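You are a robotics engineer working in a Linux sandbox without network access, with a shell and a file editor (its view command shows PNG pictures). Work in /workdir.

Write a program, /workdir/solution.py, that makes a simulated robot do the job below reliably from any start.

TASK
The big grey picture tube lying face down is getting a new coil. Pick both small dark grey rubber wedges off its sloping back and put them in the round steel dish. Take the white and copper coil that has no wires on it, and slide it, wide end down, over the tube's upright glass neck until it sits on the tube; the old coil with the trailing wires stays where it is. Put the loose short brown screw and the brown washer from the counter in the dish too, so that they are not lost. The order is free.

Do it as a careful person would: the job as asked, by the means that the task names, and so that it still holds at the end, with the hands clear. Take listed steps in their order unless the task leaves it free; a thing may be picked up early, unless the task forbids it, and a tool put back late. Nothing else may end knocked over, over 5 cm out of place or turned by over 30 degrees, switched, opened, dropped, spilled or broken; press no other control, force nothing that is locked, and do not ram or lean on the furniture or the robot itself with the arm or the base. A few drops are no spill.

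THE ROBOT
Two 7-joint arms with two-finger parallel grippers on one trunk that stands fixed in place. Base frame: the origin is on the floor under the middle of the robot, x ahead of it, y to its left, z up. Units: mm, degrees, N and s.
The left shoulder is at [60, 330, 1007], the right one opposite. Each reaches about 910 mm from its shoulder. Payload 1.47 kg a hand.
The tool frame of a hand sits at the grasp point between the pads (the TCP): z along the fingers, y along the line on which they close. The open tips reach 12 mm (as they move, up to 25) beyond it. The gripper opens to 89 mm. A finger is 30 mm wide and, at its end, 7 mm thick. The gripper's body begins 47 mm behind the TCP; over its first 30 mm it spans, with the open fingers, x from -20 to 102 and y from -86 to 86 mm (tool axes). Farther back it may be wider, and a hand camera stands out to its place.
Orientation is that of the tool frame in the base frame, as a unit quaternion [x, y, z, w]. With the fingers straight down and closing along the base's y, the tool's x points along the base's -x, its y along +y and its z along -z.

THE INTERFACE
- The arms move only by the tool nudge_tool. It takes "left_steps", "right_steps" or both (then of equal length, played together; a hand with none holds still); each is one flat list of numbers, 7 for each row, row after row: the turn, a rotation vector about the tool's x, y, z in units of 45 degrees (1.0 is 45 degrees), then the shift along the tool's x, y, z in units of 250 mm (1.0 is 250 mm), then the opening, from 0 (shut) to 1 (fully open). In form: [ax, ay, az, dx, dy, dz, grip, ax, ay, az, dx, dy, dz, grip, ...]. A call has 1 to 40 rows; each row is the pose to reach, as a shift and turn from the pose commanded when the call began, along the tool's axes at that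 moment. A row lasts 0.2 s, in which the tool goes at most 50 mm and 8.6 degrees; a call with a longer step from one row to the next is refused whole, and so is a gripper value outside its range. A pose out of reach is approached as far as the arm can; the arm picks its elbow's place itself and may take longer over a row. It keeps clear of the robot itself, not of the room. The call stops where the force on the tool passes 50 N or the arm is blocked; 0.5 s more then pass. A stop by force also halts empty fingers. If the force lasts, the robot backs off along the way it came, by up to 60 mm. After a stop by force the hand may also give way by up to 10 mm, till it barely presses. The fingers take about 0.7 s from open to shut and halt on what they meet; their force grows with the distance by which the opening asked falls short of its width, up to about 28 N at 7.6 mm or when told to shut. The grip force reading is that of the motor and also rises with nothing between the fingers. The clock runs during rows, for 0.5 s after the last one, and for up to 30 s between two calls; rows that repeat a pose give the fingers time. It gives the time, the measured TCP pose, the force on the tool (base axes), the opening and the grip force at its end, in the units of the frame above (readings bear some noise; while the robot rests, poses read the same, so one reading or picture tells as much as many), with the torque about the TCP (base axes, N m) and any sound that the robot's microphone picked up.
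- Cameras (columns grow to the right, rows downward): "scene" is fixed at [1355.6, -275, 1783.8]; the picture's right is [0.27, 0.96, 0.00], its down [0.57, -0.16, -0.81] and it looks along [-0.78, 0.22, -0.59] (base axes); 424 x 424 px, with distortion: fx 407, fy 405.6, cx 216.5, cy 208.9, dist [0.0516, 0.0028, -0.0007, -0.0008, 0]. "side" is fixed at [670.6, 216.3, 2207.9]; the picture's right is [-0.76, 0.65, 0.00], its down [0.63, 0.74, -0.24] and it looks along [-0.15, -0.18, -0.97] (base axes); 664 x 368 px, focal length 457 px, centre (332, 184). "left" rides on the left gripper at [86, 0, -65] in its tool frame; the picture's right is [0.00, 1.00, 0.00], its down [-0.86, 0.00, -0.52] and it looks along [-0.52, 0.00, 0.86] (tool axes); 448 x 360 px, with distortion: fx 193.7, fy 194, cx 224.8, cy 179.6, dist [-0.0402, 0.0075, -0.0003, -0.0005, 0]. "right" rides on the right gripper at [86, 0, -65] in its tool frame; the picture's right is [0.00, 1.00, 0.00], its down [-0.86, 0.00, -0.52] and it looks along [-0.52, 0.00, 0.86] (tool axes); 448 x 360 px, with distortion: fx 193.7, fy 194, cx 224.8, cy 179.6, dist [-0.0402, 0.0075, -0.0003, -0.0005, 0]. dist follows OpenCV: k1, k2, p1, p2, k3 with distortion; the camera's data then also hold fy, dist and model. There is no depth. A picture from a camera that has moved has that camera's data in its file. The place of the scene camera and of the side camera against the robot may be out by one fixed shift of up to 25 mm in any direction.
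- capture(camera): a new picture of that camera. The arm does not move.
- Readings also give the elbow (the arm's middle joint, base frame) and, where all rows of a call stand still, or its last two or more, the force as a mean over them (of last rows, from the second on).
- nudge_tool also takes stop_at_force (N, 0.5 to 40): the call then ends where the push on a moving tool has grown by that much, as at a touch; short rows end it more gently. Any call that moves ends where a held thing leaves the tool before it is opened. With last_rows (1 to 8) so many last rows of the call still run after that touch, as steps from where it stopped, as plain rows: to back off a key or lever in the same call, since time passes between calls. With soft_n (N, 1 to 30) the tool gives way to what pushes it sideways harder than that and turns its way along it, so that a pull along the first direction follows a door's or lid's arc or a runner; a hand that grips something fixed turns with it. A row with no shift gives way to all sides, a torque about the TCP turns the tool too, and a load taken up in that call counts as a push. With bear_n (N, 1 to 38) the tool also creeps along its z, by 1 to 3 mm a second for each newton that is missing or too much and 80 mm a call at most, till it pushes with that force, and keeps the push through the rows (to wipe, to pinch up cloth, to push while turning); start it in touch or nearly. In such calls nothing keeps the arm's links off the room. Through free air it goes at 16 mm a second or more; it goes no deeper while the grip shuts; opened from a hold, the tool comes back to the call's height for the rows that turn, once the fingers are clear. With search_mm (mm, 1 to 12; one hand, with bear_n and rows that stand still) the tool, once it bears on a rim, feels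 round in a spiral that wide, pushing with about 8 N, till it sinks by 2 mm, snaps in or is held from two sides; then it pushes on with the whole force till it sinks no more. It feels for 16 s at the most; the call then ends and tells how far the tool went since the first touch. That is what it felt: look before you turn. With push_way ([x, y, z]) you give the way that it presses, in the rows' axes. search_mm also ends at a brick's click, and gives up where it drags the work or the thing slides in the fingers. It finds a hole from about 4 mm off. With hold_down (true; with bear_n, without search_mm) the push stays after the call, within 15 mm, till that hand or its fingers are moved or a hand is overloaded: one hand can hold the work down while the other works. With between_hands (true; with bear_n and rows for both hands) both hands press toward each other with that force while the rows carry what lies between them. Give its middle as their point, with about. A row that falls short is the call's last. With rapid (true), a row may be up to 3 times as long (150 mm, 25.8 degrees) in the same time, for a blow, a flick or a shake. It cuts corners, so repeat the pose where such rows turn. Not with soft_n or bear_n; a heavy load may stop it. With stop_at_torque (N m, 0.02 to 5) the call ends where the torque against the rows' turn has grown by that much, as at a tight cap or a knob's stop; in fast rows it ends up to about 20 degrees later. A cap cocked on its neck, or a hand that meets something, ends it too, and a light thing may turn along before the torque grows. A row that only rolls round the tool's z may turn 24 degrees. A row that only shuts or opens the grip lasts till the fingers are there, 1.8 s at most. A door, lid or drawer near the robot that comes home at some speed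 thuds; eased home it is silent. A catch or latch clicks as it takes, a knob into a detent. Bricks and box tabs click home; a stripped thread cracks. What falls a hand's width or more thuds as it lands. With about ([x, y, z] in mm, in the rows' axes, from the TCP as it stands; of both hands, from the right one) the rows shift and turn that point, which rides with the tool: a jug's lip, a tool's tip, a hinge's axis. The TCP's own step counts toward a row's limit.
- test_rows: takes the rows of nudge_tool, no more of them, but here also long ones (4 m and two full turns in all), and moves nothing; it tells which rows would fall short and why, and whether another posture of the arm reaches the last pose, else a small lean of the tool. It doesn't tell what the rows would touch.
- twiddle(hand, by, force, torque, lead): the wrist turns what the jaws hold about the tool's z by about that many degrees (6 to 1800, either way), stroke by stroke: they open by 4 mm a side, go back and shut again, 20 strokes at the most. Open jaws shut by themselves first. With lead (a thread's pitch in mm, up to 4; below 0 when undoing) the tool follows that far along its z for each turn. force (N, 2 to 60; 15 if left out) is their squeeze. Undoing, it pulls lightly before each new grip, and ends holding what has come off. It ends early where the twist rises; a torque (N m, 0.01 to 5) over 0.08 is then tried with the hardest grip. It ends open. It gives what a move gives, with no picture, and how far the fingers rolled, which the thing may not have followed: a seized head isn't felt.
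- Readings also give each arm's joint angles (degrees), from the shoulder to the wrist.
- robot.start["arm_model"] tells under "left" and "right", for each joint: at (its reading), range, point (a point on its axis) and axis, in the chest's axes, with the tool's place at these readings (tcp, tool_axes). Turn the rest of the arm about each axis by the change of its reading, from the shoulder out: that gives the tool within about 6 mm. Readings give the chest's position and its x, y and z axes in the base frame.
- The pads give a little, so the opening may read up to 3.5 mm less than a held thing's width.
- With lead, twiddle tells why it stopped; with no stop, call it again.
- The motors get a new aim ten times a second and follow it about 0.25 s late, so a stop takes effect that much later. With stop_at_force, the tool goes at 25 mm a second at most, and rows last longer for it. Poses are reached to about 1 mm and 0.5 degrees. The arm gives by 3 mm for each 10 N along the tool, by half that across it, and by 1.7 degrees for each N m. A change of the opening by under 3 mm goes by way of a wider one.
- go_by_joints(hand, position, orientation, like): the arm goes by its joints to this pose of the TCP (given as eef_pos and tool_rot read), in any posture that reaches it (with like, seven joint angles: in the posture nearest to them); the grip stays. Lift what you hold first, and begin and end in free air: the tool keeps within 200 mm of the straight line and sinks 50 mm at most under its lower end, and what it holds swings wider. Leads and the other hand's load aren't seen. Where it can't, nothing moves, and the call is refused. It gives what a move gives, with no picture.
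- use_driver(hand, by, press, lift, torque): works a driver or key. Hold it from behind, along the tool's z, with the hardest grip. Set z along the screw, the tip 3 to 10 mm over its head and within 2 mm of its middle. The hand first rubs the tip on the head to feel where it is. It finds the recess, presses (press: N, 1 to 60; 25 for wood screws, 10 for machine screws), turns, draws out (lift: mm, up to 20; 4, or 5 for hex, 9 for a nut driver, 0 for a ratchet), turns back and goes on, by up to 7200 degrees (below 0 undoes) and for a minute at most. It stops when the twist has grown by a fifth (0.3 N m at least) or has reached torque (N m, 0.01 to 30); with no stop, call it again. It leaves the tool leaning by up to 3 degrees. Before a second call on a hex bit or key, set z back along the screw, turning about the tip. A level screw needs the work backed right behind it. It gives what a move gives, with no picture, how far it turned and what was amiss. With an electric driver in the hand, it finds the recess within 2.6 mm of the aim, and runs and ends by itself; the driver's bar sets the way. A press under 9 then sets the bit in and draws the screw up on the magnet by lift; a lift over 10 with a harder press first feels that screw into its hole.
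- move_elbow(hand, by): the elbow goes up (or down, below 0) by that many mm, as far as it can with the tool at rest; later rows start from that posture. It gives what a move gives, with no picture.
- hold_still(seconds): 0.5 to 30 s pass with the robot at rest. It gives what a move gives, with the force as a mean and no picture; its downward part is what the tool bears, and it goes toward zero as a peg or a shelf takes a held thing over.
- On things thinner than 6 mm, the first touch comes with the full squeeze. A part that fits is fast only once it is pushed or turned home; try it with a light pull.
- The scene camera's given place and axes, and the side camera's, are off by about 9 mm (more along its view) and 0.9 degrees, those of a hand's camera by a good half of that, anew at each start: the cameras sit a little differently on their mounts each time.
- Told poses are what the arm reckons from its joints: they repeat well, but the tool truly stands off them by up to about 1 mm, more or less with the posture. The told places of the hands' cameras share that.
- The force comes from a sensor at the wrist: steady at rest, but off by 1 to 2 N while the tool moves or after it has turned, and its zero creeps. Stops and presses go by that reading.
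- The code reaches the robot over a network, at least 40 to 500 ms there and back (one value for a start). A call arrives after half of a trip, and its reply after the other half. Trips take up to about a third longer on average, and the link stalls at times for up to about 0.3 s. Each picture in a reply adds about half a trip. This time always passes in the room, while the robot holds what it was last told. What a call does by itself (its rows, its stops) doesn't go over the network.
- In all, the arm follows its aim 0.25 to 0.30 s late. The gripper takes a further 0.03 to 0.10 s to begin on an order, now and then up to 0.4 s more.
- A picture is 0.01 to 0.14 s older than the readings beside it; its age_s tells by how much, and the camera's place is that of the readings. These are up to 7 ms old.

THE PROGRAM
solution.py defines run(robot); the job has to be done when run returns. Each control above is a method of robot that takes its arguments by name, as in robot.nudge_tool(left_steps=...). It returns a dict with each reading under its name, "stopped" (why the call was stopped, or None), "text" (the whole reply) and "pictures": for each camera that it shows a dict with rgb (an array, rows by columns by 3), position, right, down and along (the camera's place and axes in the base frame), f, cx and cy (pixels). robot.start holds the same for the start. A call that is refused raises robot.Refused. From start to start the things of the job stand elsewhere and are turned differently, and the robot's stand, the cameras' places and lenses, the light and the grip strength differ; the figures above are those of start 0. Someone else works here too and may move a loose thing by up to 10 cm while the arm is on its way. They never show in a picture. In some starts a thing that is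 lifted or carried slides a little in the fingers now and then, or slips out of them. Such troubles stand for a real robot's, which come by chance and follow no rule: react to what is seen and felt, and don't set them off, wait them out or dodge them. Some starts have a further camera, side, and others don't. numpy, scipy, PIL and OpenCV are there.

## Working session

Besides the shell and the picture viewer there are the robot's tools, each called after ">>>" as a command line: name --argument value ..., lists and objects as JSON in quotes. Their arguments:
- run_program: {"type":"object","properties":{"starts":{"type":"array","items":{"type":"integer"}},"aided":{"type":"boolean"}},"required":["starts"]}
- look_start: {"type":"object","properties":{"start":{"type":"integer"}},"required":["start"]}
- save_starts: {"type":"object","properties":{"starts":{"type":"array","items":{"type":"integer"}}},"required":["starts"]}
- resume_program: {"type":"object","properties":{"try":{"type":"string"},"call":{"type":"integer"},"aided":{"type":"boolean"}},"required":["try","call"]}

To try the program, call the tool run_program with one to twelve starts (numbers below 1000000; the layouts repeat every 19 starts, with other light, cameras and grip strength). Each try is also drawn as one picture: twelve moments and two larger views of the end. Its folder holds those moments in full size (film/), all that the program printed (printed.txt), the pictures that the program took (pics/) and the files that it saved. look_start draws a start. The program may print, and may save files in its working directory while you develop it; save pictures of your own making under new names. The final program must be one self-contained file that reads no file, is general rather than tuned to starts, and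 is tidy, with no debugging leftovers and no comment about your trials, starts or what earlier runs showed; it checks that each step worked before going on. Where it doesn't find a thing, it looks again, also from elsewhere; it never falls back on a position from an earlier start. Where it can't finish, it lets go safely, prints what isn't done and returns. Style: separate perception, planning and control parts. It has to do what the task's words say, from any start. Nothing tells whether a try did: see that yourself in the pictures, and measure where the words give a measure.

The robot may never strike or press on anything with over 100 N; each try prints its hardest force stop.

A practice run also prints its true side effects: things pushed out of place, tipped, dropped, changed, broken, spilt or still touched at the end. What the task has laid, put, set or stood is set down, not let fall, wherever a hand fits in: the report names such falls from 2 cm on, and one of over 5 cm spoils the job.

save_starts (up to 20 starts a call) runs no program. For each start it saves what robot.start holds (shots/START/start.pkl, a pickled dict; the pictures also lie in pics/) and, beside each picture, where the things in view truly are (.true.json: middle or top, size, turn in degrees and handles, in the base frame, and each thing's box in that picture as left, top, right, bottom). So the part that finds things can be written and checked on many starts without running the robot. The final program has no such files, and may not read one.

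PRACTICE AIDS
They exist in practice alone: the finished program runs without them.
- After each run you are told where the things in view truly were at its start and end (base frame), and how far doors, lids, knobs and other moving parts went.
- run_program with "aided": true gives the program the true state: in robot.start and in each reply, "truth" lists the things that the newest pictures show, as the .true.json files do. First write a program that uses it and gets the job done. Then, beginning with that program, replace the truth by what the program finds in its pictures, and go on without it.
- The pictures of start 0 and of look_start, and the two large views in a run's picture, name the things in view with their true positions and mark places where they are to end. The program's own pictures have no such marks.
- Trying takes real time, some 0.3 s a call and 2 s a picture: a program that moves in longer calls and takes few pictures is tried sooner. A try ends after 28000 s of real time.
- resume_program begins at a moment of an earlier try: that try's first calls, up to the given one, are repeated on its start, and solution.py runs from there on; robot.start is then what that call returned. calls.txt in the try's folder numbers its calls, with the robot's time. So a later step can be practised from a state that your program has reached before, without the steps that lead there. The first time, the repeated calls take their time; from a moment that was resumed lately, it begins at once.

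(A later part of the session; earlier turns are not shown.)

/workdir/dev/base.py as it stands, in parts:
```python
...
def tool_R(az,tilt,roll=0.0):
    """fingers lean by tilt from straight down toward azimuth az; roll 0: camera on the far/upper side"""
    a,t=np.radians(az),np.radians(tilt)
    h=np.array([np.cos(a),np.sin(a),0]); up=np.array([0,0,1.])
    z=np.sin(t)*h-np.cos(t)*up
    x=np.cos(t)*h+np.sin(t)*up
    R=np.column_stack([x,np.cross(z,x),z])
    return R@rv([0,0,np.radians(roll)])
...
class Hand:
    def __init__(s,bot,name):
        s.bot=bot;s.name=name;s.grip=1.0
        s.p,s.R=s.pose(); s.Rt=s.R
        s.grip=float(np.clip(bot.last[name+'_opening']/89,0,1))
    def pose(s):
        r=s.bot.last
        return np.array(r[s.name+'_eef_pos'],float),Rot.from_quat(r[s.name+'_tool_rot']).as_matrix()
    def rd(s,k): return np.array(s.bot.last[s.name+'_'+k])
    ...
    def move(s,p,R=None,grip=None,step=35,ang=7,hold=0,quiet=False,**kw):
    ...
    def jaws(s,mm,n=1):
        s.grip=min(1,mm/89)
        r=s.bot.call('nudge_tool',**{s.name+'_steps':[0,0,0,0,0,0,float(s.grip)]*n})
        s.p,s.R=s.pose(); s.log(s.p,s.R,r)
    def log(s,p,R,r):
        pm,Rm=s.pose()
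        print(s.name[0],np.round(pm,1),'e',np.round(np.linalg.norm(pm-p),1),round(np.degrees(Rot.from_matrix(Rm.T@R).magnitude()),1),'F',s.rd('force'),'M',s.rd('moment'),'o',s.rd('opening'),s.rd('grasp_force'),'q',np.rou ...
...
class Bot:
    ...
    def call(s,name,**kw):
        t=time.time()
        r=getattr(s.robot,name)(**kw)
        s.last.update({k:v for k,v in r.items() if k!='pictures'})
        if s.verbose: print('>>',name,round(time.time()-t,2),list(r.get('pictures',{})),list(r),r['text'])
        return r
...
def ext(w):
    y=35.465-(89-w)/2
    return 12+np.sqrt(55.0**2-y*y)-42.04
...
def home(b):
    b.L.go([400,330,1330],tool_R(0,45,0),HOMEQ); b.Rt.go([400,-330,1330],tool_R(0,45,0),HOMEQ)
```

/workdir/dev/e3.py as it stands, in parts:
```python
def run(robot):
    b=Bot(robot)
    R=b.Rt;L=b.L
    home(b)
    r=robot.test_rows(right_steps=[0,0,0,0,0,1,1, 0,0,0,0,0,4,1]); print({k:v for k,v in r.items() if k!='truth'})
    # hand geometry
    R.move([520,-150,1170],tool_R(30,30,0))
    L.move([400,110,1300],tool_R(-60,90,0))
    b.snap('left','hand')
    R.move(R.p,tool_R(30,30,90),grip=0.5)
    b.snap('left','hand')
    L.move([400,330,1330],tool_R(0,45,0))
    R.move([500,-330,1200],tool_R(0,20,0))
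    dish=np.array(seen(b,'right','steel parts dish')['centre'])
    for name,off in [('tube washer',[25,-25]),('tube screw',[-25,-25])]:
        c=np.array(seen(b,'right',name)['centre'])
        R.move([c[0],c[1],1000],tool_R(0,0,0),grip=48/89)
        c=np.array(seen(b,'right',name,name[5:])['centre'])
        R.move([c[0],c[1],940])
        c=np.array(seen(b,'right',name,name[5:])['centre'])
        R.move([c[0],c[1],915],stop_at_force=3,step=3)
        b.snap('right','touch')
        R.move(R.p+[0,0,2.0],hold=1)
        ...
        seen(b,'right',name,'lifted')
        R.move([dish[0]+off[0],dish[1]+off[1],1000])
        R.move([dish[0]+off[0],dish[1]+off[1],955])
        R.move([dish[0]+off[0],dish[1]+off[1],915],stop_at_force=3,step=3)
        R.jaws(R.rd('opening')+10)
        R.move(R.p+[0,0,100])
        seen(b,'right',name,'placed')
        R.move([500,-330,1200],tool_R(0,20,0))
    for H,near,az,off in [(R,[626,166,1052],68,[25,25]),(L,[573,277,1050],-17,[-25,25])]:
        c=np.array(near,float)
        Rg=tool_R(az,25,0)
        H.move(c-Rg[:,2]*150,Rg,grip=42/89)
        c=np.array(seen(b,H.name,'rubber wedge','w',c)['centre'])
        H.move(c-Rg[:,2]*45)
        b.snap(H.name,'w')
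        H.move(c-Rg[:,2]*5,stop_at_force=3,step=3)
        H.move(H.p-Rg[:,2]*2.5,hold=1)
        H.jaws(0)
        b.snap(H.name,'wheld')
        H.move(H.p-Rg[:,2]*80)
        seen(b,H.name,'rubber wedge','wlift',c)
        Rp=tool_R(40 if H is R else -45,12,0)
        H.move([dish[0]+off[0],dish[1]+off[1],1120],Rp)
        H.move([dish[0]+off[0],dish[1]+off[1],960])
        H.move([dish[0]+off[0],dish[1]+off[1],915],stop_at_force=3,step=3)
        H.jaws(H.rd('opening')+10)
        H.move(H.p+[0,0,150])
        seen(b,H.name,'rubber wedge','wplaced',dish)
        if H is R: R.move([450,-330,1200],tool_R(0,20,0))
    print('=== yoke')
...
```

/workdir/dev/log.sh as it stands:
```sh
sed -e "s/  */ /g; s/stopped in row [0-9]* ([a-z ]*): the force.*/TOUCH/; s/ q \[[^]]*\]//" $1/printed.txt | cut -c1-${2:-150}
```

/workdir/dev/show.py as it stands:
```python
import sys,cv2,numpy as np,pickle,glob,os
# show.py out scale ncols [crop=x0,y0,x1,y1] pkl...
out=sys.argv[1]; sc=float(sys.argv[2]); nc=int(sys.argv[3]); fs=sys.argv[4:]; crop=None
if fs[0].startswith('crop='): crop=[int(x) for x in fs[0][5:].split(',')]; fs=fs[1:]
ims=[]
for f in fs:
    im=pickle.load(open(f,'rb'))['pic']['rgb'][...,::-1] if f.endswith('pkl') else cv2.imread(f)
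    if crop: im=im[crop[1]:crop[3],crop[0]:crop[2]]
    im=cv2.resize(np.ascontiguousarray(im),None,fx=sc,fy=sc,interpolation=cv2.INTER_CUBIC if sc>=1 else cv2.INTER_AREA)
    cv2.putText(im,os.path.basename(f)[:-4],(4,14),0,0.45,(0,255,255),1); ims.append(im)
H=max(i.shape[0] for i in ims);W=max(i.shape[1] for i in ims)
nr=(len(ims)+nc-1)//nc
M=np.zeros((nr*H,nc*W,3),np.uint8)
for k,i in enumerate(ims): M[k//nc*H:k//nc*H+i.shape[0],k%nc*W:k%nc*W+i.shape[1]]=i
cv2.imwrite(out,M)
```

View /workdir/pics/a.png

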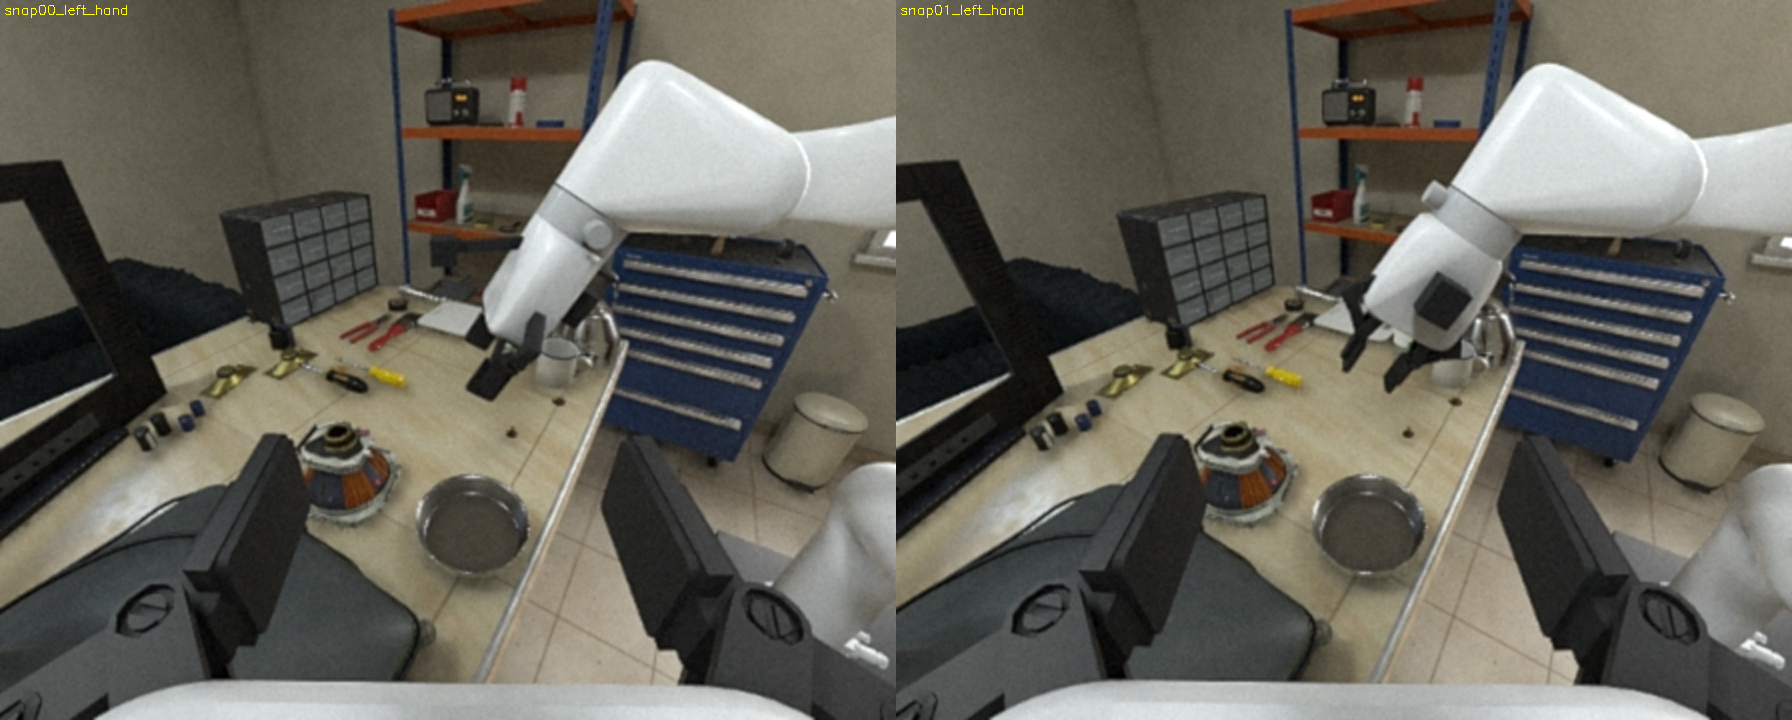

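View /workdir/pics/b.png

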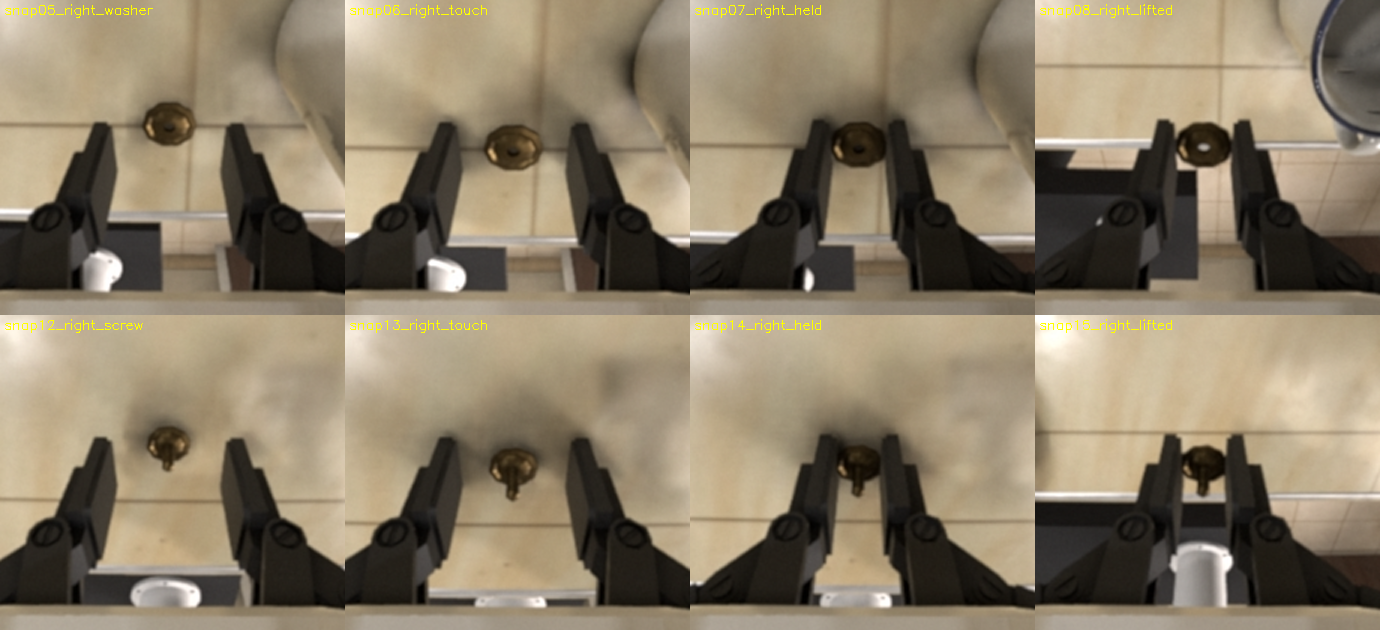

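```bash
cd /workdir; cat > dev/t2.py <<'E'
import sys; sys.path.insert(0,'dev')
from base import *
import itertools
ims=[]
for f in ['snap00_left_hand','snap01_left_hand']:
    d=pickle.load(open(f'runs/005_start15/{f}.pkl','rb')); pic=d['pic']; rd=d['rd']
    p=np.array(rd['right_eef_pos']);R=Rot.from_quat(rd['right_tool_rot']).as_matrix()
    C=np.array([pic['right'],pic['down'],pic['along']]); K=np.array([[pic['f'],0,pic['cx']],[0,pic['fy'],pic['cy']],[0,0,1]])
    im=cv2.resize(pic['rgb'][...,::-1],None,fx=4,fy=4,interpolation=cv2.INTER_CUBIC); im=(255*(im/255.)**0.6).astype(np.uint8)
    def pr(X): return (cv2.projectPoints(((np.array(X,float)@R.T+p)-pic['position'])@C.T,np.zeros(3),np.zeros(3),K,pic['dist'])[0][:,0]+.5)*4
    def box(x,y,z,col):
        P=list(itertools.product(x,y,z)); u=pr(P).astype(int)
        for i in range(8):
            for j in range(i):
                if bin(i^j).count('1')==1: cv2.line(im,tuple(u[i]),tuple(u[j]),col,1)
    box((-65,-35),(-20,20),(-112,-72),(0,255,0)); box((-38,38),(-52,52),(-150,-50),(0,0,255)); box((70,102),(-22,22),(-85,-50),(255,255,0))
    box((-15,15),(-50,50),(-20,12),(255,0,255)); box((-45,45),(-45,45),(-295,-175),(0,255,255))
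    ims.append(im[80:860,800:1700])
cv2.imwrite('pics/a.png',np.hstack(ims))
E
python3 dev/t2.py; python3 - <<'E'
s=open('/workdir/dev/e3.py').read()
a=s.index("    r=robot.test_rows"); b=s.index("    dish=np.array")
s=s[:a]+s[b:]
a=s.index("    for name,off in"); b=s.index("    for H,near,az")
s=s[:a]+s[b:]
s=s.replace("Rg=tool_R(az,25,0)","Rg=tool_R(az,40,0)").replace("[25,25]","[15,-15]").replace("[-25,25]","[-15,15]").replace("-45,12,0","-45,25,0").replace("H.move(c-Rg[:,2]*150","H.move(c-Rg[:,2]*120")
open('/workdir/dev/e3.py','w').write(s)
E
cat dev/base.py dev/e3.py > solution.py
```

```text
(no output)
```

View /workdir/pics/a.png

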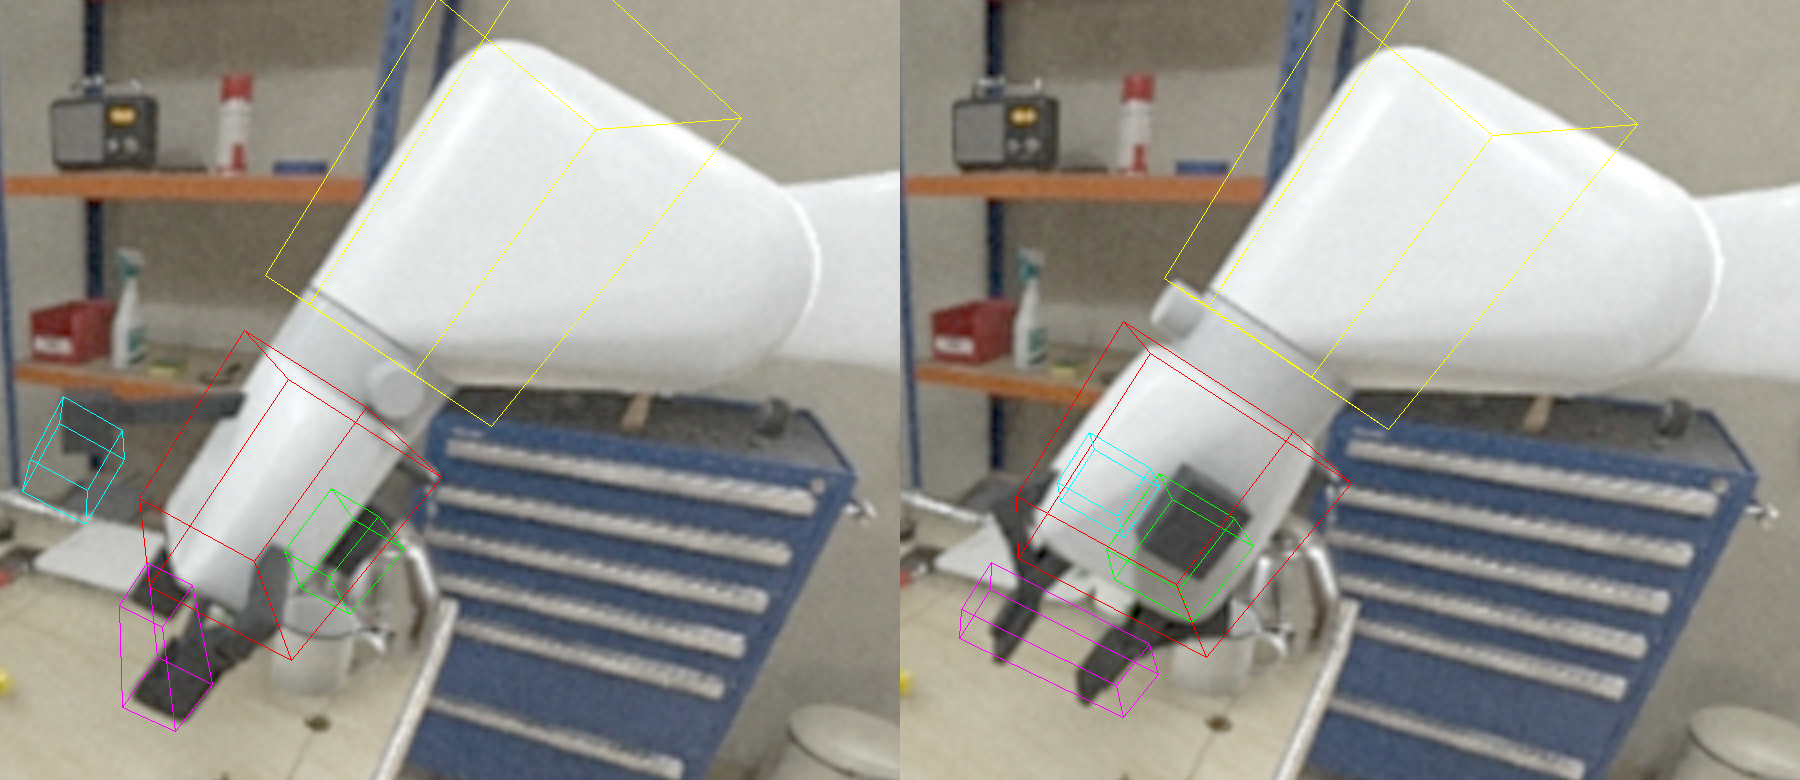

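>>> run_program --starts '[15]' --aided true

```text
start 15: the program ran to its end; ended at 92 s after 71 calls; force stops 0; side effects: spare yoke is still touched; picture: runs/006_start15/film.png
truly, at the start (base frame, mm): rubber wedge middle [573.0, 277.0, 1050.0], turned 163.0 degrees; steel parts dish middle [510.0, -124.0, 921.0], turned -178.0 degrees; rubber wedge middle [626.0, 166.0, 1052.0], turned -112.0 degrees; spare yoke middle [721.0, -106.0, 955.0], turned -74.0 degrees; picture tube middle [687.0, 246.0, 1066.0], turned -90.0 degrees; tube screw middle [543.0, -339.0, 911.0], turned -136.0 degrees; tube washer middle [499.0, -479.0, 901.0], turned -178.0 degrees; lid middle [640.0, -555.0, 1110.0], turned -90.0 degrees; enamel mug middle [520.0, -555.0, 940.0], turned -180.0 degrees
truly, at the end (base frame, mm): rubber wedge middle [503.0, -118.0, 921.0], turned 140.0 degrees; steel parts dish middle [510.0, -124.0, 921.0], turned -178.0 degrees; rubber wedge middle [535.0, -131.0, 920.0], turned -140.0 degrees; spare yoke middle [664.0, 250.0, 1178.0], turned -43.0 degrees; picture tube middle [687.0, 246.0, 1066.0], turned -90.0 degrees; tube screw middle [543.0, -339.0, 911.0], turned -136.0 degrees; tube washer middle [499.0, -479.0, 901.0], turned -178.0 degrees; degaussing lead middle [725.0, 283.0, 1006.0]; lid middle [640.0, -555.0, 1110.0], turned -90.0 degrees; enamel mug middle [520.0, -555.0, 940.0], turned -180.0 degrees; water bottle middle [640.0, -555.0, 1006.0], turned -90.0 degrees; kettle lid middle [528.0, -705.0, 1037.0], turned 180.0 degrees; stove kettle middle [545.0, -705.0, 1012.0], turned 180.0 degrees
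 -0.04] o 51.2 27.1 q [ 30  33   2  90 -17  -2  15] 
seen spare yoke [[725.0, -108.0, 982.0], -68.0, 0, [928.0, 1037.0]]
l [ 647.3  -57.9 1210.4] e 0.5 0.2 F [-0.1 -0.3 -4.8] M [0.04 0.04 0.05] o 51.2 27.5 q [21 10 13 96 -9 15  7] 
seen spare yoke [[659.0, -64.0, 1152.0], -67.0, 0, [1097.0, 1208.0]]
l [ 600.7   51.3 1365.1] e 1.5 0.3 F [ 0.9 -0.1 -5.1] M [0.01 0.09 0.02] o 51.2 27.5 q [ 23  -3  10  83 -30  46  35] 
l [ 651.9  250.7 1364.9] e 0.5 0.3 F [ 1.1 -0.2 -5. ] M [0.02 0.12 0.02] o 51.2 27.4 q [17 -8 -8 90 -2 37  1] 
seen spare yoke [[665.0, 250.0, 1307.0], -42.0, 1, [1251.0, 1362.0]]
l [ 652.1  250.  1330.9] e 1.2 0.3 F [ 0.1  0.2 -4.7] M [-0.01  0.08 -0.03] o 51.2 27.4 q [16 -9 -8 98 -2 31  1] 
l [ 652.2  249.9 1330.9] e 0.0 0.0 F [ 0.   0.2 -4.8] M [-0.02  0.05 -0.03] o 51.2 27.6 q [16 -9 -8 98 -2 31  1] 
seen spare yoke [[665.0, 249.0, 1273.0], -43.0, 0, [1217.0, 1328.0]]
l [ 652.1  250.  1299.2] e 0.8 0.3 F [-0.2 -0.1 -4.4] M [0.01 0.08 0.02] o 51.2 27.8 q [ 16 -10  -8 105  -2  26   1] 
l [ 652.1  250.  1299.4] e 0.0 0.0 F [ 0.   0.2 -4.4] M [ 0.    0.1  -0.02] o 51.2 27.5 q [ 16 -10  -8 105  -2  26   1] 
seen spare yoke [[665.0, 249.0, 1241.0], -43.0, 0, [1186.0, 1297.0]]
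l [ 651.8  250.9 1280.1] e 1.0 0.6 F [ 0.1 -0.3 -4.8] M [0.03 0.06 0.04] o 51.2 27.6 q [ 16 -11  -8 108  -3  23   2] 
l [ 651.8  249.7 1279.8] e 0.0 0.0 F [ 0.4 -0.1 -5.1] M [0.01 0.03 0.  ] o 51.2 27.3 q [ 16 -11  -7 108  -3  23   2] 
seen spare yoke [[664.0, 249.0, 1222.0], -42.0, 1, [1166.0, 1278.0]]
l [ 651.9  250.6 1265.8] e 1.2 0.4 F [ 0.1  0.1 -4.6] M [-0.01  0.09 -0.02] o 51.2 27.8 q [ 16 -11  -7 111  -4  20   2] 
l [ 652.   250.5 1265.7] e 0.0 0.0 F [ 0.1 -0.1 -4.8] M [0.01 0.06 0.01] o 51.2 27.6 q [ 16 -11  -7 111  -4  20   2] 
seen spare yoke [[665.0, 249.0, 1208.0], -42.0, 1, [1152.0, 1263.0]]
l [ 651.8  251.4 1250.2] e 0.9 0.2 F [ 0.2 -0.1 -5. ] M [0.   0.04 0.  ] o 51.2 27.7 q [ 16 -11  -8 114  -2  18   1] 
l [ 652.2  250.6 1249.7] e 0.0 0.0 F [ 0.2  0.1 -4.9] M [-0.01  0.06 -0.02] o 51.2 28.0 q [ 16 -11  -8 114  -3  18   1] 
seen spare yoke [[665.0, 249.0, 1192.0], -43.0, 1, [1136.0, 1247.0]]
l [ 651.9  250.8 1236.2] e 6.2 0.2 F [-0.2 -0.1 -2.4] M [0.02 0.11 0.01] o 51.2 28.2 q [ 16 -11  -8 116  -3  16   1] stopped in row 7 (left hand): the force on the tool changed by as much
l [ 652.   250.8 1236.2] e 0.0 0.0 F [-0.3  0.  -3.7] M [0.01 0.08 0.  ] o 51.2 28.0 q [ 16 -11  -8 116  -3  16   1] 
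seen spare yoke [[664.0, 250.0, 1178.0], -43.0, 1, [1122.0, 1234.0]]
```

```bash
cd /workdir; sh dev/log.sh runs/006_start15 120 | sed 's/ M \[[^]]*\]//' | sed -n '5,46p'; ls runs/006_start15/*.pkl | xargs -n1 basename | tr '\n' ' '; python3 dev/show.py pics/b.png 1.6 4 crop=100,120,350,350 runs/006_start15/snap0[2367]*.pkl runs/006_start15/snap1[2357]*.pkl runs/006_start15/snap{19,21,22,24}*.pkl
```

```text
seen steel parts dish [[510.0, -124.0, 921.0], -178.0, 0, [900.0, 942.0]]
r [ 597.2 94.5 1144.2] e 0.3 0.2 F [ 0.4 -0.5 0.5] o 42.0 0.0 
seen rubber wedge [[626.0, 166.0, 1052.0], -112.0, 11, [1041.0, 1062.0]]
r [ 615.6 139.9 1087.6] e 1.4 0.3 F [-0.1 -0.5 0.1] o 42.0 0.0 
r [ 620.9 153.1 1069.5] e 17.3 0.4 F [-0.1 -0.3 0.7] o 42.0 0.2 TOUCH
r [ 620.4 151.3 1070.3] e 1.2 0.4 F [-0.3 0.3 0. ] o 42.0 0.1 
r [ 619.6 151.4 1070.9] e 0.0 0.0 F [-2.4 -0.3 0.9] o 18.8 28.1 
r [ 601.1 103.7 1130.6] e 1.8 0.3 F [-0.1 0.2 0. ] o 18.8 27.8 
seen rubber wedge [[609.0, 121.0, 1111.0], -113.0, 9, [1102.0, 1121.0]]
r [ 524.6 -139.9 1121.2] e 1.6 0.3 F [-0.2 -0.1 0.1] o 18.8 27.7 
r [ 524.2 -137.8 960.8] e 1.6 0.2 F [-0.2 -0.2 0.2] o 18.8 28.4 
r [ 525. -138.1 948.3] e 33.3 0.2 F [0.1 0.1 0.6] o 18.8 28.3 TOUCH
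r [ 524.9 -138. 947.9] e 0.0 0.0 F [ 0. 0.2 -0.2] o 28.8 0.1 
r [ 525.2 -138.9 1097.6] e 1.0 0.2 F [ 0.2 0.3 -0.5] o 28.8 0.0 
seen rubber wedge [[535.0, -131.0, 920.0], -141.0, 0, [914.0, 927.0]]
r [ 449.6 -330.1 1200.3] e 0.5 0.5 F [ 0.4 0. -0.3] o 28.8 0.0 
l [ 499. 299.4 1142. ] e 0.3 0.4 F [1.9 0.1 1.1] o 42.4 0.1 
seen rubber wedge [[573.0, 276.0, 1050.0], 163.0, 17, [1037.0, 1063.0]]
l [ 545.3 284.6 1084.2] e 0.3 0.3 F [2.1 0.1 0.8] o 42.4 0.0 
l [ 559.5 280.3 1066.7] e 16.9 0.3 F [-0.4 0. 0. ] o 42.4 0.0 TOUCH
l [ 557.8 280.7 1068.1] e 0.5 0.2 F [-0.2 -0.1 0. ] o 42.4 0.0 
l [ 557.7 280.8 1067.9] e 0.0 0.0 F [0.1 0.5 0.5] o 18.8 28.0 
l [ 508.4 295.8 1129.4] e 0.3 0.6 F [ 0.5 -0.3 0. ] o 18.8 28.2 
seen rubber wedge [[524.0, 291.0, 1111.0], 163.0, 16, [1099.0, 1124.0]]
l [ 493.7 -108.8 1119.5] e 1.4 0.3 F [-0.3 -0.2 -0.4] o 18.8 28.1 
l [ 495.6 -108.9 960.8] e 1.0 0.3 F [-0.2 -1. -0.4] o 18.8 28.2 
l [ 495.1 -109.2 956.1] e 41.1 0.3 F [0.1 0.1 0.7] o 18.8 28.2 TOUCH
l [ 495.1 -109.2 956. ] e 0.0 0.0 F [0. 0. 0.2] o 28.8 0.0 
l [ 494.5 -109.4 1104.7] e 1.4 0.4 F [ 0.3 -0.1 0. ] o 28.8 0.1 
seen rubber wedge [[503.0, -118.0, 921.0], 140.0, 0, [914.0, 928.0]]
=== yoke
l [ 687.1 -84.2 1120.7] e 0.8 0.4 F [-0.1 1.4 1.4] o 75.6 0.2 
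seen spare yoke [[721.0, -106.0, 955.0], -74.0, 0, [900.0, 1009.0]]
l [ 714.8 -102.1 1044.6] e 0.8 0.2 F [-0.5 1.1 1.5] o 75.6 0.1 
l [ 714.5 -101.5 1008.9] e 13.9 0.2 F [ 0.6 -0.2 0.7] o 75.6 0.0 TOUCH
l [ 714.4 -101.2 1010.8] e 0.7 0.4 F [-0.1 0. -0.4] o 75.6 0.1 
l [ 715. -100.5 1012.8] e 0.0 0.0 F [0.2 1.6 3.1] o 51.2 27.3 
l [ 714.4 -101.7 1040.9] e 2.3 0.5 F [ 0.3 0.2 -5. ] o 51.2 27.1 
seen spare yoke [[725.0, -108.0, 982.0], -68.0, 0, [928.0, 1037.0]]
l [ 647.3 -57.9 1210.4] e 0.5 0.2 F [-0.1 -0.3 -4.8] o 51.2 27.5 
seen spare yoke [[659.0, -64.0, 1152.0], -67.0, 0, [1097.0, 1208.0]]
l [ 600.7 51.3 1365.1] e 1.5 0.3 F [ 0.9 -0.1 -5.1] o 51.2 27.5 
snap00_right_.pkl snap01_right_w.pkl snap02_right_w.pkl snap03_right_wheld.pkl snap04_right_wlift.pkl snap05_right_wplaced.pkl snap06_left_w.pkl snap07_left_w.pkl snap08_left_wheld.pkl snap09_left_wlift.pkl snap10_left_wplaced.pkl snap11_left_y.pkl snap12_left_y.pkl snap13_left_yheld.pkl snap14_left_ylift.pkl snap15_right_ylift.pkl snap16_left_yover.pkl snap17_scene_yover.pkl snap18_left_yz1330.pkl snap19_left_yz1300.pkl snap20_left_yz1280.pkl snap21_left_yz1265.pkl snap22_left_yz1250.pkl snap23_left_yz1230.pkl snap24_scene_yon.pkl 
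```

View /workdir/pics/b.png

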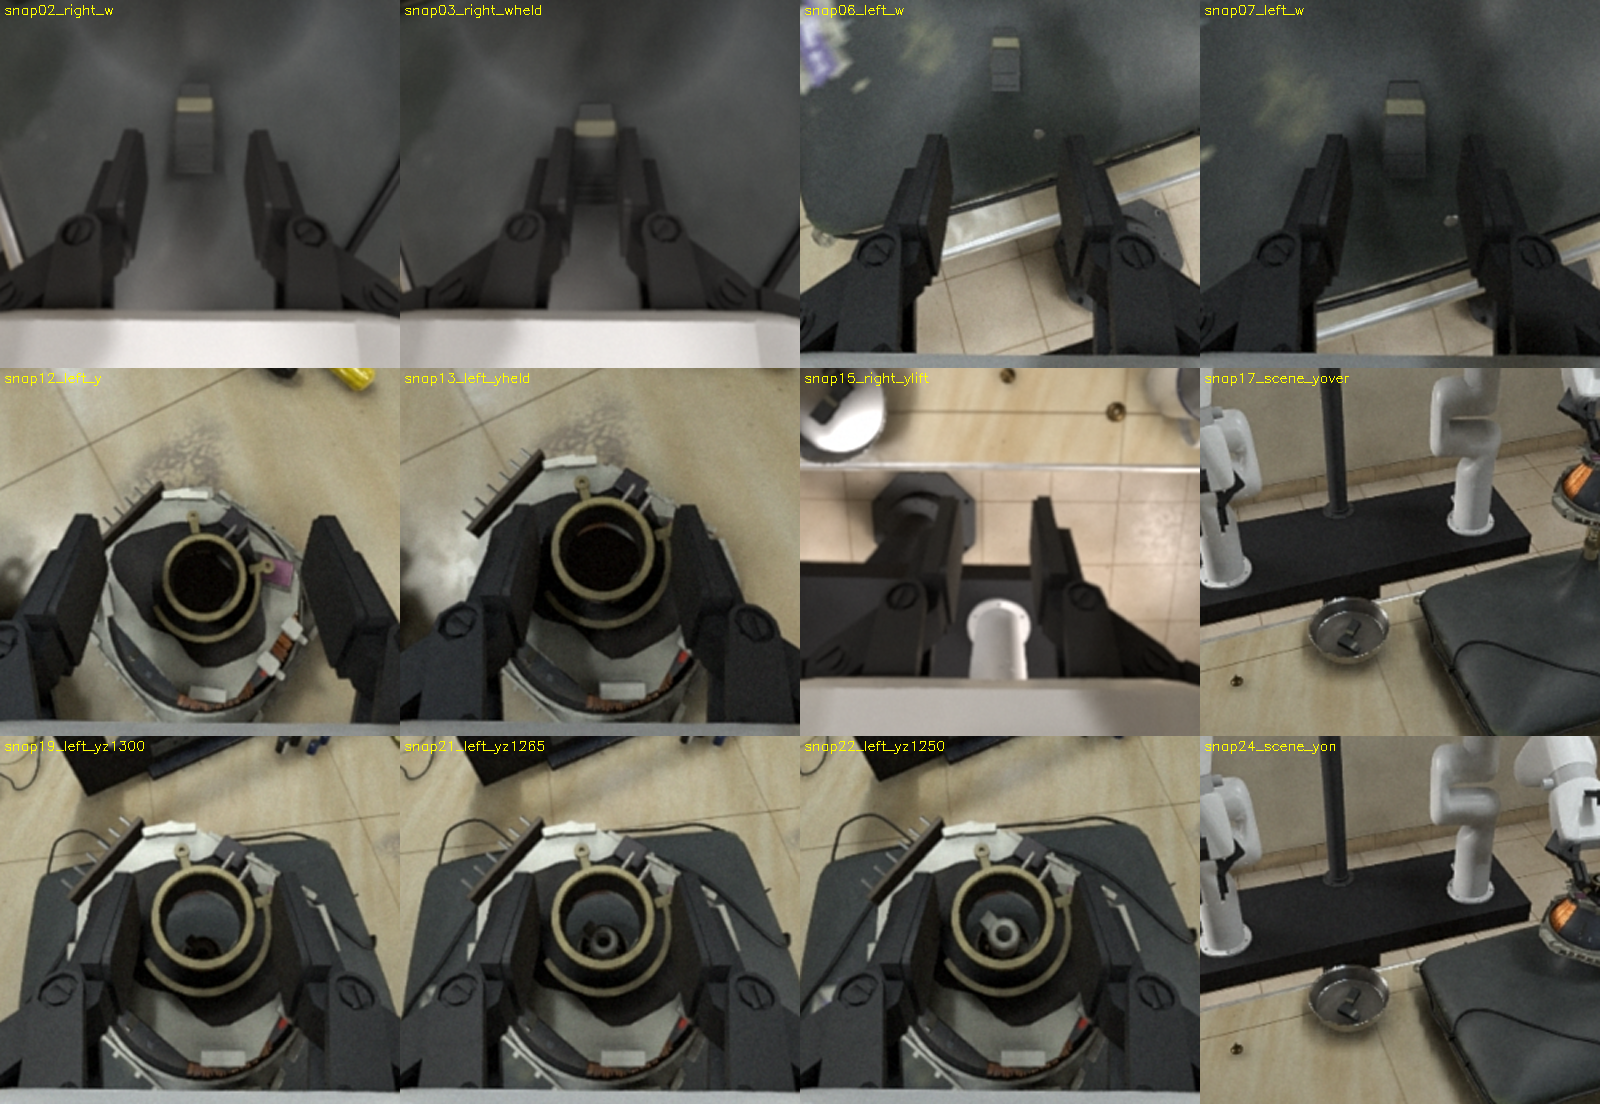

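```bash
cd /workdir; cat > dev/e4.py <<'E'
def hd(az): return np.array([np.cos(np.radians(az)),np.sin(np.radians(az)),0])
def yk(b,cam,H,tag):
    r=b.call('capture',camera=cam)
    pickle.dump({'pic':r['pictures'][cam],'rd':{k:v for k,v in b.last.items() if k not in('pictures','text')}},open(f'snap{b.n:02d}_{cam}_{tag}.pkl','wb')); b.n+=1
    t=[t for t in r['truth'] if t['name']=='spare yoke'][0]
    p,R=H.pose(); d=np.array(t['centre'])-p; y=R[:,1]; h=np.cross([0,0,1],y)
    az=np.degrees(np.arctan2(h[1],h[0]))
    print('Y',tag,t['centre'],'rel yaw',round((t['yaw']-az)%360),'tilt',t['tilt'],'along',round(d@h,1),'across',round(d@y,1),'dz',round(d[2],1),'open',H.rd('opening'),'F',H.rd('force'),'M',H.rd('moment'))
    return np.array(t['centre'])*[1,1,0]
def run(robot):
    b=Bot(robot); R=b.Rt;L=b.L
    home(b)
    c=np.array([721,-106,0.]); h=hd(19)
    R.move(c+[0,0,1100]-h*40,tool_R(19,50,0),grip=50/89,quiet=True)
    c=yk(b,'right',R,'pre')
    R.move(c+[0,0,1045]-h*5,quiet=True)
    R.move(c+[0,0,1000]-h*5,stop_at_force=2,step=3)
    R.move(R.p+[0,0,1.5],quiet=True); R.jaws(0); yk(b,'right',R,'held')
    R.move(R.p+[0,0,60],step=15,quiet=True); yk(b,'right',R,'lift')
    R.move([620,-280,1085],step=20,quiet=True); R.move([620,-280,1035],quiet=True)
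    R.move([620,-280,1015],stop_at_force=4,step=3); R.jaws(56); R.move(R.p+[0,0,60],quiet=True)
    c=yk(b,'right',R,'down')
    for az in range(-90,90,15):
        R.move(c+[0,0,1045],tool_R(az,0,0),grip=72/89,quiet=True)
        R.move(c+[0,0,995],stop_at_force=2,step=3,quiet=True); z=R.p[2]-ext(72)
        R.move(R.p+[0,0,5.5],quiet=True); print('az',az,'board',round(z,1)); R.jaws(0)
        c=yk(b,'right',R,'ring'); R.jaws(72)
        R.move(c+[0,0,1025],quiet=True); R.jaws(0)
        c=yk(b,'right',R,'collar'); R.jaws(72)
    R.move(R.p+[0,0,100],quiet=True); R.move([400,-400,1300],tool_R(0,45,0),quiet=True)
    h=hd(-47)
    L.move([500,0,1250],tool_R(-47,55,0),quiet=True)
    L.move(c+[0,0,1100]-h*40,tool_R(-47,55,0),grip=50/89,quiet=True)
    c=yk(b,'left',L,'pre')
    L.move(c+[0,0,1045]-h*5,quiet=True)
    L.move(c+[0,0,1000]-h*5,stop_at_force=2,step=3)
    L.move(L.p+[0,0,1.5],quiet=True); L.jaws(0); yk(b,'left',L,'held')
    L.move(L.p+[0,0,60],step=15,quiet=True); yk(b,'left',L,'lift')
    L.move([540,-120,1250],step=25,quiet=True)
    L.move([600,50,1375],tool_R(-8,55,0),step=25,quiet=True); L.move([655,250,1375],step=25,quiet=True)
    c=yk(b,'left',L,'over')
    L.move(L.p+np.array([660,250,0])-c+[2,2.5,-95],step=15,quiet=True)
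    c=yk(b,'left',L,'in')
    for z in [1260,1240,1220,1200,1180,1160,1140]:
        r=L.move([L.p[0],L.p[1],z],stop_at_force=8,soft_n=2,step=4)
        yk(b,'left',L,'z%d'%z)
        if r['stopped']: print(r['text']); break
    L.jaws(60); yk(b,'left',L,'open')
    L.move(L.p-L.R[:,2]*80,quiet=True); yk(b,'left',L,'away')
    L.move(L.p+[-60,0,-40],tool_R(-8,95,0),quiet=True); yk(b,'left',L,'side')
E
cat dev/base.py dev/e4.py > solution.py
```

```text
(no output)
```

>>> run_program --starts '[15]' --aided true

```text
start 15: the program crashed; ended at 18 s after 10 calls; force stops 0; side effects: none; picture: runs/007_start15/film.png
truly, at the start (base frame, mm): rubber wedge middle [573.0, 277.0, 1050.0], turned 163.0 degrees; steel parts dish middle [510.0, -124.0, 921.0], turned -178.0 degrees; rubber wedge middle [626.0, 166.0, 1052.0], turned -112.0 degrees; spare yoke middle [721.0, -106.0, 955.0], turned -74.0 degrees; picture tube middle [687.0, 246.0, 1066.0], turned -90.0 degrees; tube screw middle [543.0, -339.0, 911.0], turned -136.0 degrees; tube washer middle [499.0, -479.0, 901.0], turned -178.0 degrees; lid middle [640.0, -555.0, 1110.0], turned -90.0 degrees; enamel mug middle [520.0, -555.0, 940.0], turned -180.0 degrees
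truly, at the end (base frame, mm): rubber wedge middle [573.0, 277.0, 1050.0], turned 163.0 degrees; steel parts dish middle [510.0, -124.0, 921.0], turned -178.0 degrees; rubber wedge middle [626.0, 166.0, 1052.0], turned -112.0 degrees; spare yoke middle [722.0, -107.0, 955.0], turned -74.0 degrees; picture tube middle [687.0, 246.0, 1066.0], turned -90.0 degrees; tube screw middle [543.0, -339.0, 911.0], turned -136.0 degrees; tube washer middle [499.0, -479.0, 901.0], turned -178.0 degrees; flat screwdriver middle [958.0, -300.0, 913.0], turned 0.0 degrees; cross-head screwdriver middle [903.0, -360.0, 913.0], turned 0.0 degrees; medium spare capacitor middle [1070.0, -45.0, 915.0], turned 50.0 degrees; degaussing lead middle [725.0, 283.0, 1006.0]; medium spare capacitor middle [1095.0, -80.0, 915.0], turned 120.0 degrees; large spare capacitor middle [1085.0, 20.0, 920.0], turned -90.0 degrees; large spare capacitor middle [1100.0, -15.0, 920.0], turned -20.0 degrees; oval loudspeaker middle [1086.0, -300.0, 916.0], turned -85.0 degrees
left go [ 400  330 1330] err [0.1 0.3 0.4] q [ 1.000e-01 -4.600e+01 -1.000e-01  1.133e+02  0.000e+00  6.780e+01
  0.000e+00] el [-114.   330.9 1248. ] None t 3.4
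right go [ 400 -330 1330] err [ 0.2 -0.3  0.6] q [ 2.000e-01 -4.610e+01 -1.000e-01  1.135e+02 -1.000e-01  6.760e+01
  2.000e-01] el [-115. -331. 1248.] None t 7.1
Y pre [721.0, -106.0, 955.0] rel yaw 267 tilt 0 along 40.8 across -0.0 dz -144.5 open 50.0 F [ 0.2 -0.6  0.4] M [ 0.11 -0.11  0.02]
r [ 715.9 -107.2 1033.2] e 33.2 0.3 F [0.  0.  0.4] M [0.   0.   0.01] o 50.0 0.1 q [ 11  16   7 110 -10   4   7] stopped in row 6 (right hand): the force on the tool changed by as muc
r [ 716.1 -107.7 1035. ] e 0.0 0.0 F [0.3 0.2 2.7] M [0.11 0.06 0.  ] o 36.0 27.2 q [ 10  16   8 110  -9   4   7] 
Y held [722.0, -107.0, 955.0] rel yaw 267 tilt 0 along 5.8 across 1.5 dz -80.0 open 36.0 F [0.3 0.2 2.7] M [0.11 0.06 0.  ]
Traceback (most recent call last):
  File "solution.py", line 142, in run
    R.move(R.p+[0,0,60],step=15,quiet=True); yk(b,'right',R,'lift')
    ~~~~~~^^^^^^^^^^^^^^^^^^^^^^^^^^^^^^^^^
  File "solution.py", line 73, in move
    if not kw and (r['stopped'] or np.linalg.norm(s.p-p)>6): raise RuntimeError('move failed '+r['text'])
                                                             ^^^^^^^^^^^^^^^^^^^^^^^^^^^^^^^^^^^^^^^^^^^^
RuntimeError: move failed t: 17.7
left_eef_pos: [400.1, 330.1, 1330.0]
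left_tool_rot: [0.924, -0.001, 0.382, 0.001]
left_force: [2.2, 0.1, 0.9]
left_moment: [0.15, 0.42, 0.09]
left_opening: 88.8
left_grasp_force: 0.0
left_joint angles: [0.2, -46.0, -0.2, 113.4, 0.0, 67.7, -0.1]
left_elbow: [-114.0, 330.9, 1248.0]
right_eef_pos: [715.1, -108.4, 1032.4]
right_tool_rot: [0.894, 0.149, 0.417, -0.071]
right_force: [0.0, 0.0, 0.6]
right_moment: [-0.02, 0.05, -0.02]
right_opening: 0.0
right_grasp_force: 21.7
right_joint angles: [10.2, 16.4, 8.1, 110.0, -8.8, 3.7, 6.5]
right_elbow: [188.9, -298.9, 1273.0]
right joints allow a turn about the tool's z of: [220.0, -220.0]
chest position: [-0.1, 0.1, 1007.0]
chest axes: [[1.0, 0.0, 0.0001], [0.0, 1.0, 0.0], [-0.0001, 0.0, 1.0]]
stopped in row 1 (right hand): the held thing left the tool; the commanded pose is now the measured one
```

```bash
cd /workdir; python3 - <<'E'
s=open('dev/e4.py').read()
s=s.replace("tool_R(19,50,0),grip=50/89","tool_R(19,50,0),grip=72/89").replace("R.move(c+[0,0,1000]-h*5,stop_at_force=2","R.move(c+[0,0,1000]-h*5,stop_at_force=4").replace("R.move(R.p+[0,0,1.5],quiet=True); R.jaws(0)","R.move(R.p+[0,0,3.5],quiet=True); R.jaws(0)").replace("R.jaws(56)","R.jaws(72)")
a=s.index("        R.move(c+[0,0,1045],tool_R(az,0,0)"); b=s.index("        c=yk(b,'right',R,'ring')")
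s=s[:a]+'''        zs=[]
        for w in (43,50,62,74):
            R.move(c+[0,0,1036],tool_R(az,0,0),grip=w/89,quiet=True,hold=1)
            R.move(c+[0,0,995],stop_at_force=4,step=3,quiet=True); zs.append(round(float(R.p[2]-ext(w)),1))
            R.move(c+[0,0,1036] if w<74 else R.p+[0,0,6],quiet=True)
        print('az',az,'heights',zs); R.jaws(0)
'''+s[b:]
s=s.replace("R.jaws(72)\n        R.move(c+[0,0,1025]","R.jaws(74)\n        R.move(c+[0,0,1026]").replace("c=yk(b,'right',R,'collar'); R.jaws(72)","c=yk(b,'right',R,'collar'); R.jaws(50); R.move(c+[0,0,1036],quiet=True)")
s=s.replace("tool_R(-47,55,0),grip=50/89","tool_R(-47,55,0),grip=72/89").replace("L.move(c+[0,0,1000]-h*5,stop_at_force=2","L.move(c+[0,0,1000]-h*5,stop_at_force=4").replace("L.p+[0,0,1.5]","L.p+[0,0,3.5]").replace("L.jaws(60)","L.jaws(74)")
open('dev/e4.py','w').write(s)
s=open('dev/base.py').read()
s=s.replace("        s.p,s.R=s.pose(); s.log(s.p,s.R,r)","        s.p,s.R=s.pose()")
open('dev/base.py','w').write(s)
E
cat dev/base.py dev/e4.py > solution.py
```

```text
(no output)
```

>>> run_program --starts '[15]' --aided true

```text
start 15: the program ran to its end; ended at 365 s after 287 calls; force stops 0; side effects: spare yoke was dropped, not set down; picture: runs/008_start15/film.png
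truly, at the start (base frame, mm): rubber wedge middle [573.0, 277.0, 1050.0], turned 163.0 degrees; steel parts dish middle [510.0, -124.0, 921.0], turned -178.0 degrees; rubber wedge middle [626.0, 166.0, 1052.0], turned -112.0 degrees; spare yoke middle [721.0, -106.0, 955.0], turned -74.0 degrees; picture tube middle [687.0, 246.0, 1066.0], turned -90.0 degrees; tube screw middle [543.0, -339.0, 911.0], turned -136.0 degrees; tube washer middle [499.0, -479.0, 901.0], turned -178.0 degrees; lid middle [640.0, -555.0, 1110.0], turned -90.0 degrees; enamel mug middle [520.0, -555.0, 940.0], turned -180.0 degrees
truly, at the end (base frame, mm): rubber wedge middle [573.0, 277.0, 1050.0], turned 163.0 degrees; steel parts dish middle [510.0, -124.0, 921.0], turned -178.0 degrees; rubber wedge middle [626.0, 166.0, 1052.0], turned -112.0 degrees; spare yoke middle [660.0, 250.0, 1110.0], turned -36.0 degrees; picture tube middle [687.0, 246.0, 1066.0], turned -90.0 degrees; tube screw middle [543.0, -339.0, 911.0], turned -136.0 degrees; tube washer middle [499.0, -479.0, 901.0], turned -178.0 degrees; degaussing lead middle [725.0, 283.0, 1006.0]; lid middle [640.0, -555.0, 1110.0], turned -90.0 degrees; enamel mug middle [520.0, -555.0, 940.0], turned -180.0 degrees; water bottle middle [640.0, -555.0, 1006.0], turned -90.0 degrees; kettle lid middle [528.0, -705.0, 1037.0], turned 180.0 degrees
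49.0, 1014.0] rel yaw 329 tilt 1 along 5.8 across -3.3 dz -58.2 open 56.8 F [-0.4 -0.1 -4.6] M [0.02 0.   0.05]
Y over [661.0, 252.0, 1316.0] rel yaw 330 tilt 1 along 6.2 across -4.0 dz -59.3 open 56.8 F [ 1.2 -0.2 -4.7] M [0.   0.11 0.02]
Y in [661.0, 252.0, 1221.0] rel yaw 330 tilt 1 along 6.0 across -3.2 dz -58.8 open 56.8 F [ 1.4  0.1 -4.5] M [ 0.    0.17 -0.03]
l [ 655.2  249.3 1259.6] e 0.9 0.2 F [-0.2  0.  -4.5] M [-0.02  0.03  0.02] o 56.8 27.8 q [ 15  -9  -7 106  -2  28   1] 
Y z1260 [662.0, 252.0, 1201.0] rel yaw 330 tilt 1 along 6.4 across -3.7 dz -58.6 open 56.8 F [-0.2  0.  -4.5] M [-0.02  0.03  0.02]
l [ 655.5  249.9 1239.4] e 0.9 0.4 F [-0.2  0.3 -4.1] M [-0.04  0.1  -0.04] o 56.8 27.9 q [ 15  -9  -6 110  -2  25   1] 
Y z1240 [662.0, 253.0, 1181.0] rel yaw 330 tilt 1 along 6.0 across -3.6 dz -58.4 open 56.8 F [-0.2  0.3 -4.1] M [-0.04  0.1  -0.04]
l [ 654.4  249.9 1228.4] e 8.5 0.5 F [-0.8  0.2 -2.3] M [-0.03 -0.02  0.  ] o 56.8 26.6 q [ 15 -10  -7 112  -2  22   1] stopped in row 5 (left hand): the force on the tool changed by as much
Y z1220 [660.0, 252.0, 1170.0] rel yaw 330 tilt 1 along 5.3 across -3.1 dz -58.4 open 56.8 F [-0.8  0.2 -2.3] M [-0.03 -0.02  0.  ]
t: 360.4
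left_eef_pos: [654.4, 249.9, 1228.4]
left_tool_rot: [0.883, -0.06, 0.464, 0.034]
left_force: [-0.8, 0.2, -2.3]
left_moment: [-0.03, -0.02, 0.0]
left_opening: 56.8
left_grasp_force: 26.6
left_joint angles: [14.6, -9.8, -6.6, 112.4, -1.6, 21.9, 1.0]
left_elbow: [62.8, 334.9, 1305.2]
right_eef_pos: [400.5, -399.9, 1302.1]
right_tool_rot: [0.924, 0.0, 0.382, 0.0]
right_force: [-0.2, 0.5, 0.3]
right_moment: [0.02, 0.01, -0.09]
right_opening: 49.6
right_grasp_force: 0.1
right_joint angles: [-40.1, -47.5, 8.1, 117.3, 29.9, 71.3, -32.2]
right_elbow: [-74.0, -208.0, 1243.0]
left joints allow a turn about the tool's z of: [210.0, -180.0]
chest position: [-0.0, 0.1, 1007.0]
chest axes: [[1.0, 0.0, 0.0], [0.0, 1.0, 0.0], [0.0, 0.0, 1.0]]
stopped in row 5 (left hand): the force on the tool changed by as much as was asked; the commanded pose now lies on the row's line, as far along as the tool got
Y open [660.0, 250.0, 1110.0] rel yaw 332 tilt 1 along 5.5 across -1.5 dz -118.6 open 74.3 F [ 0.2 -0.3 -0.1] M [ 0.03 -0.01  0.04]
Y away [660.0, 250.0, 1110.0] rel yaw 332 tilt 1 along 71.1 across -1.6 dz -164.1 open 74.3 F [ 0.  -0.3  0.1] M [0.03 0.01 0.04]
Y side [660.0, 250.0, 1110.0] rel yaw 332 tilt 1 along 130.4 across -8.7 dz -123.9 open 74.3 F [-0.5  1.3  1.6] M [ 0.03  0.27 -0.14]
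```

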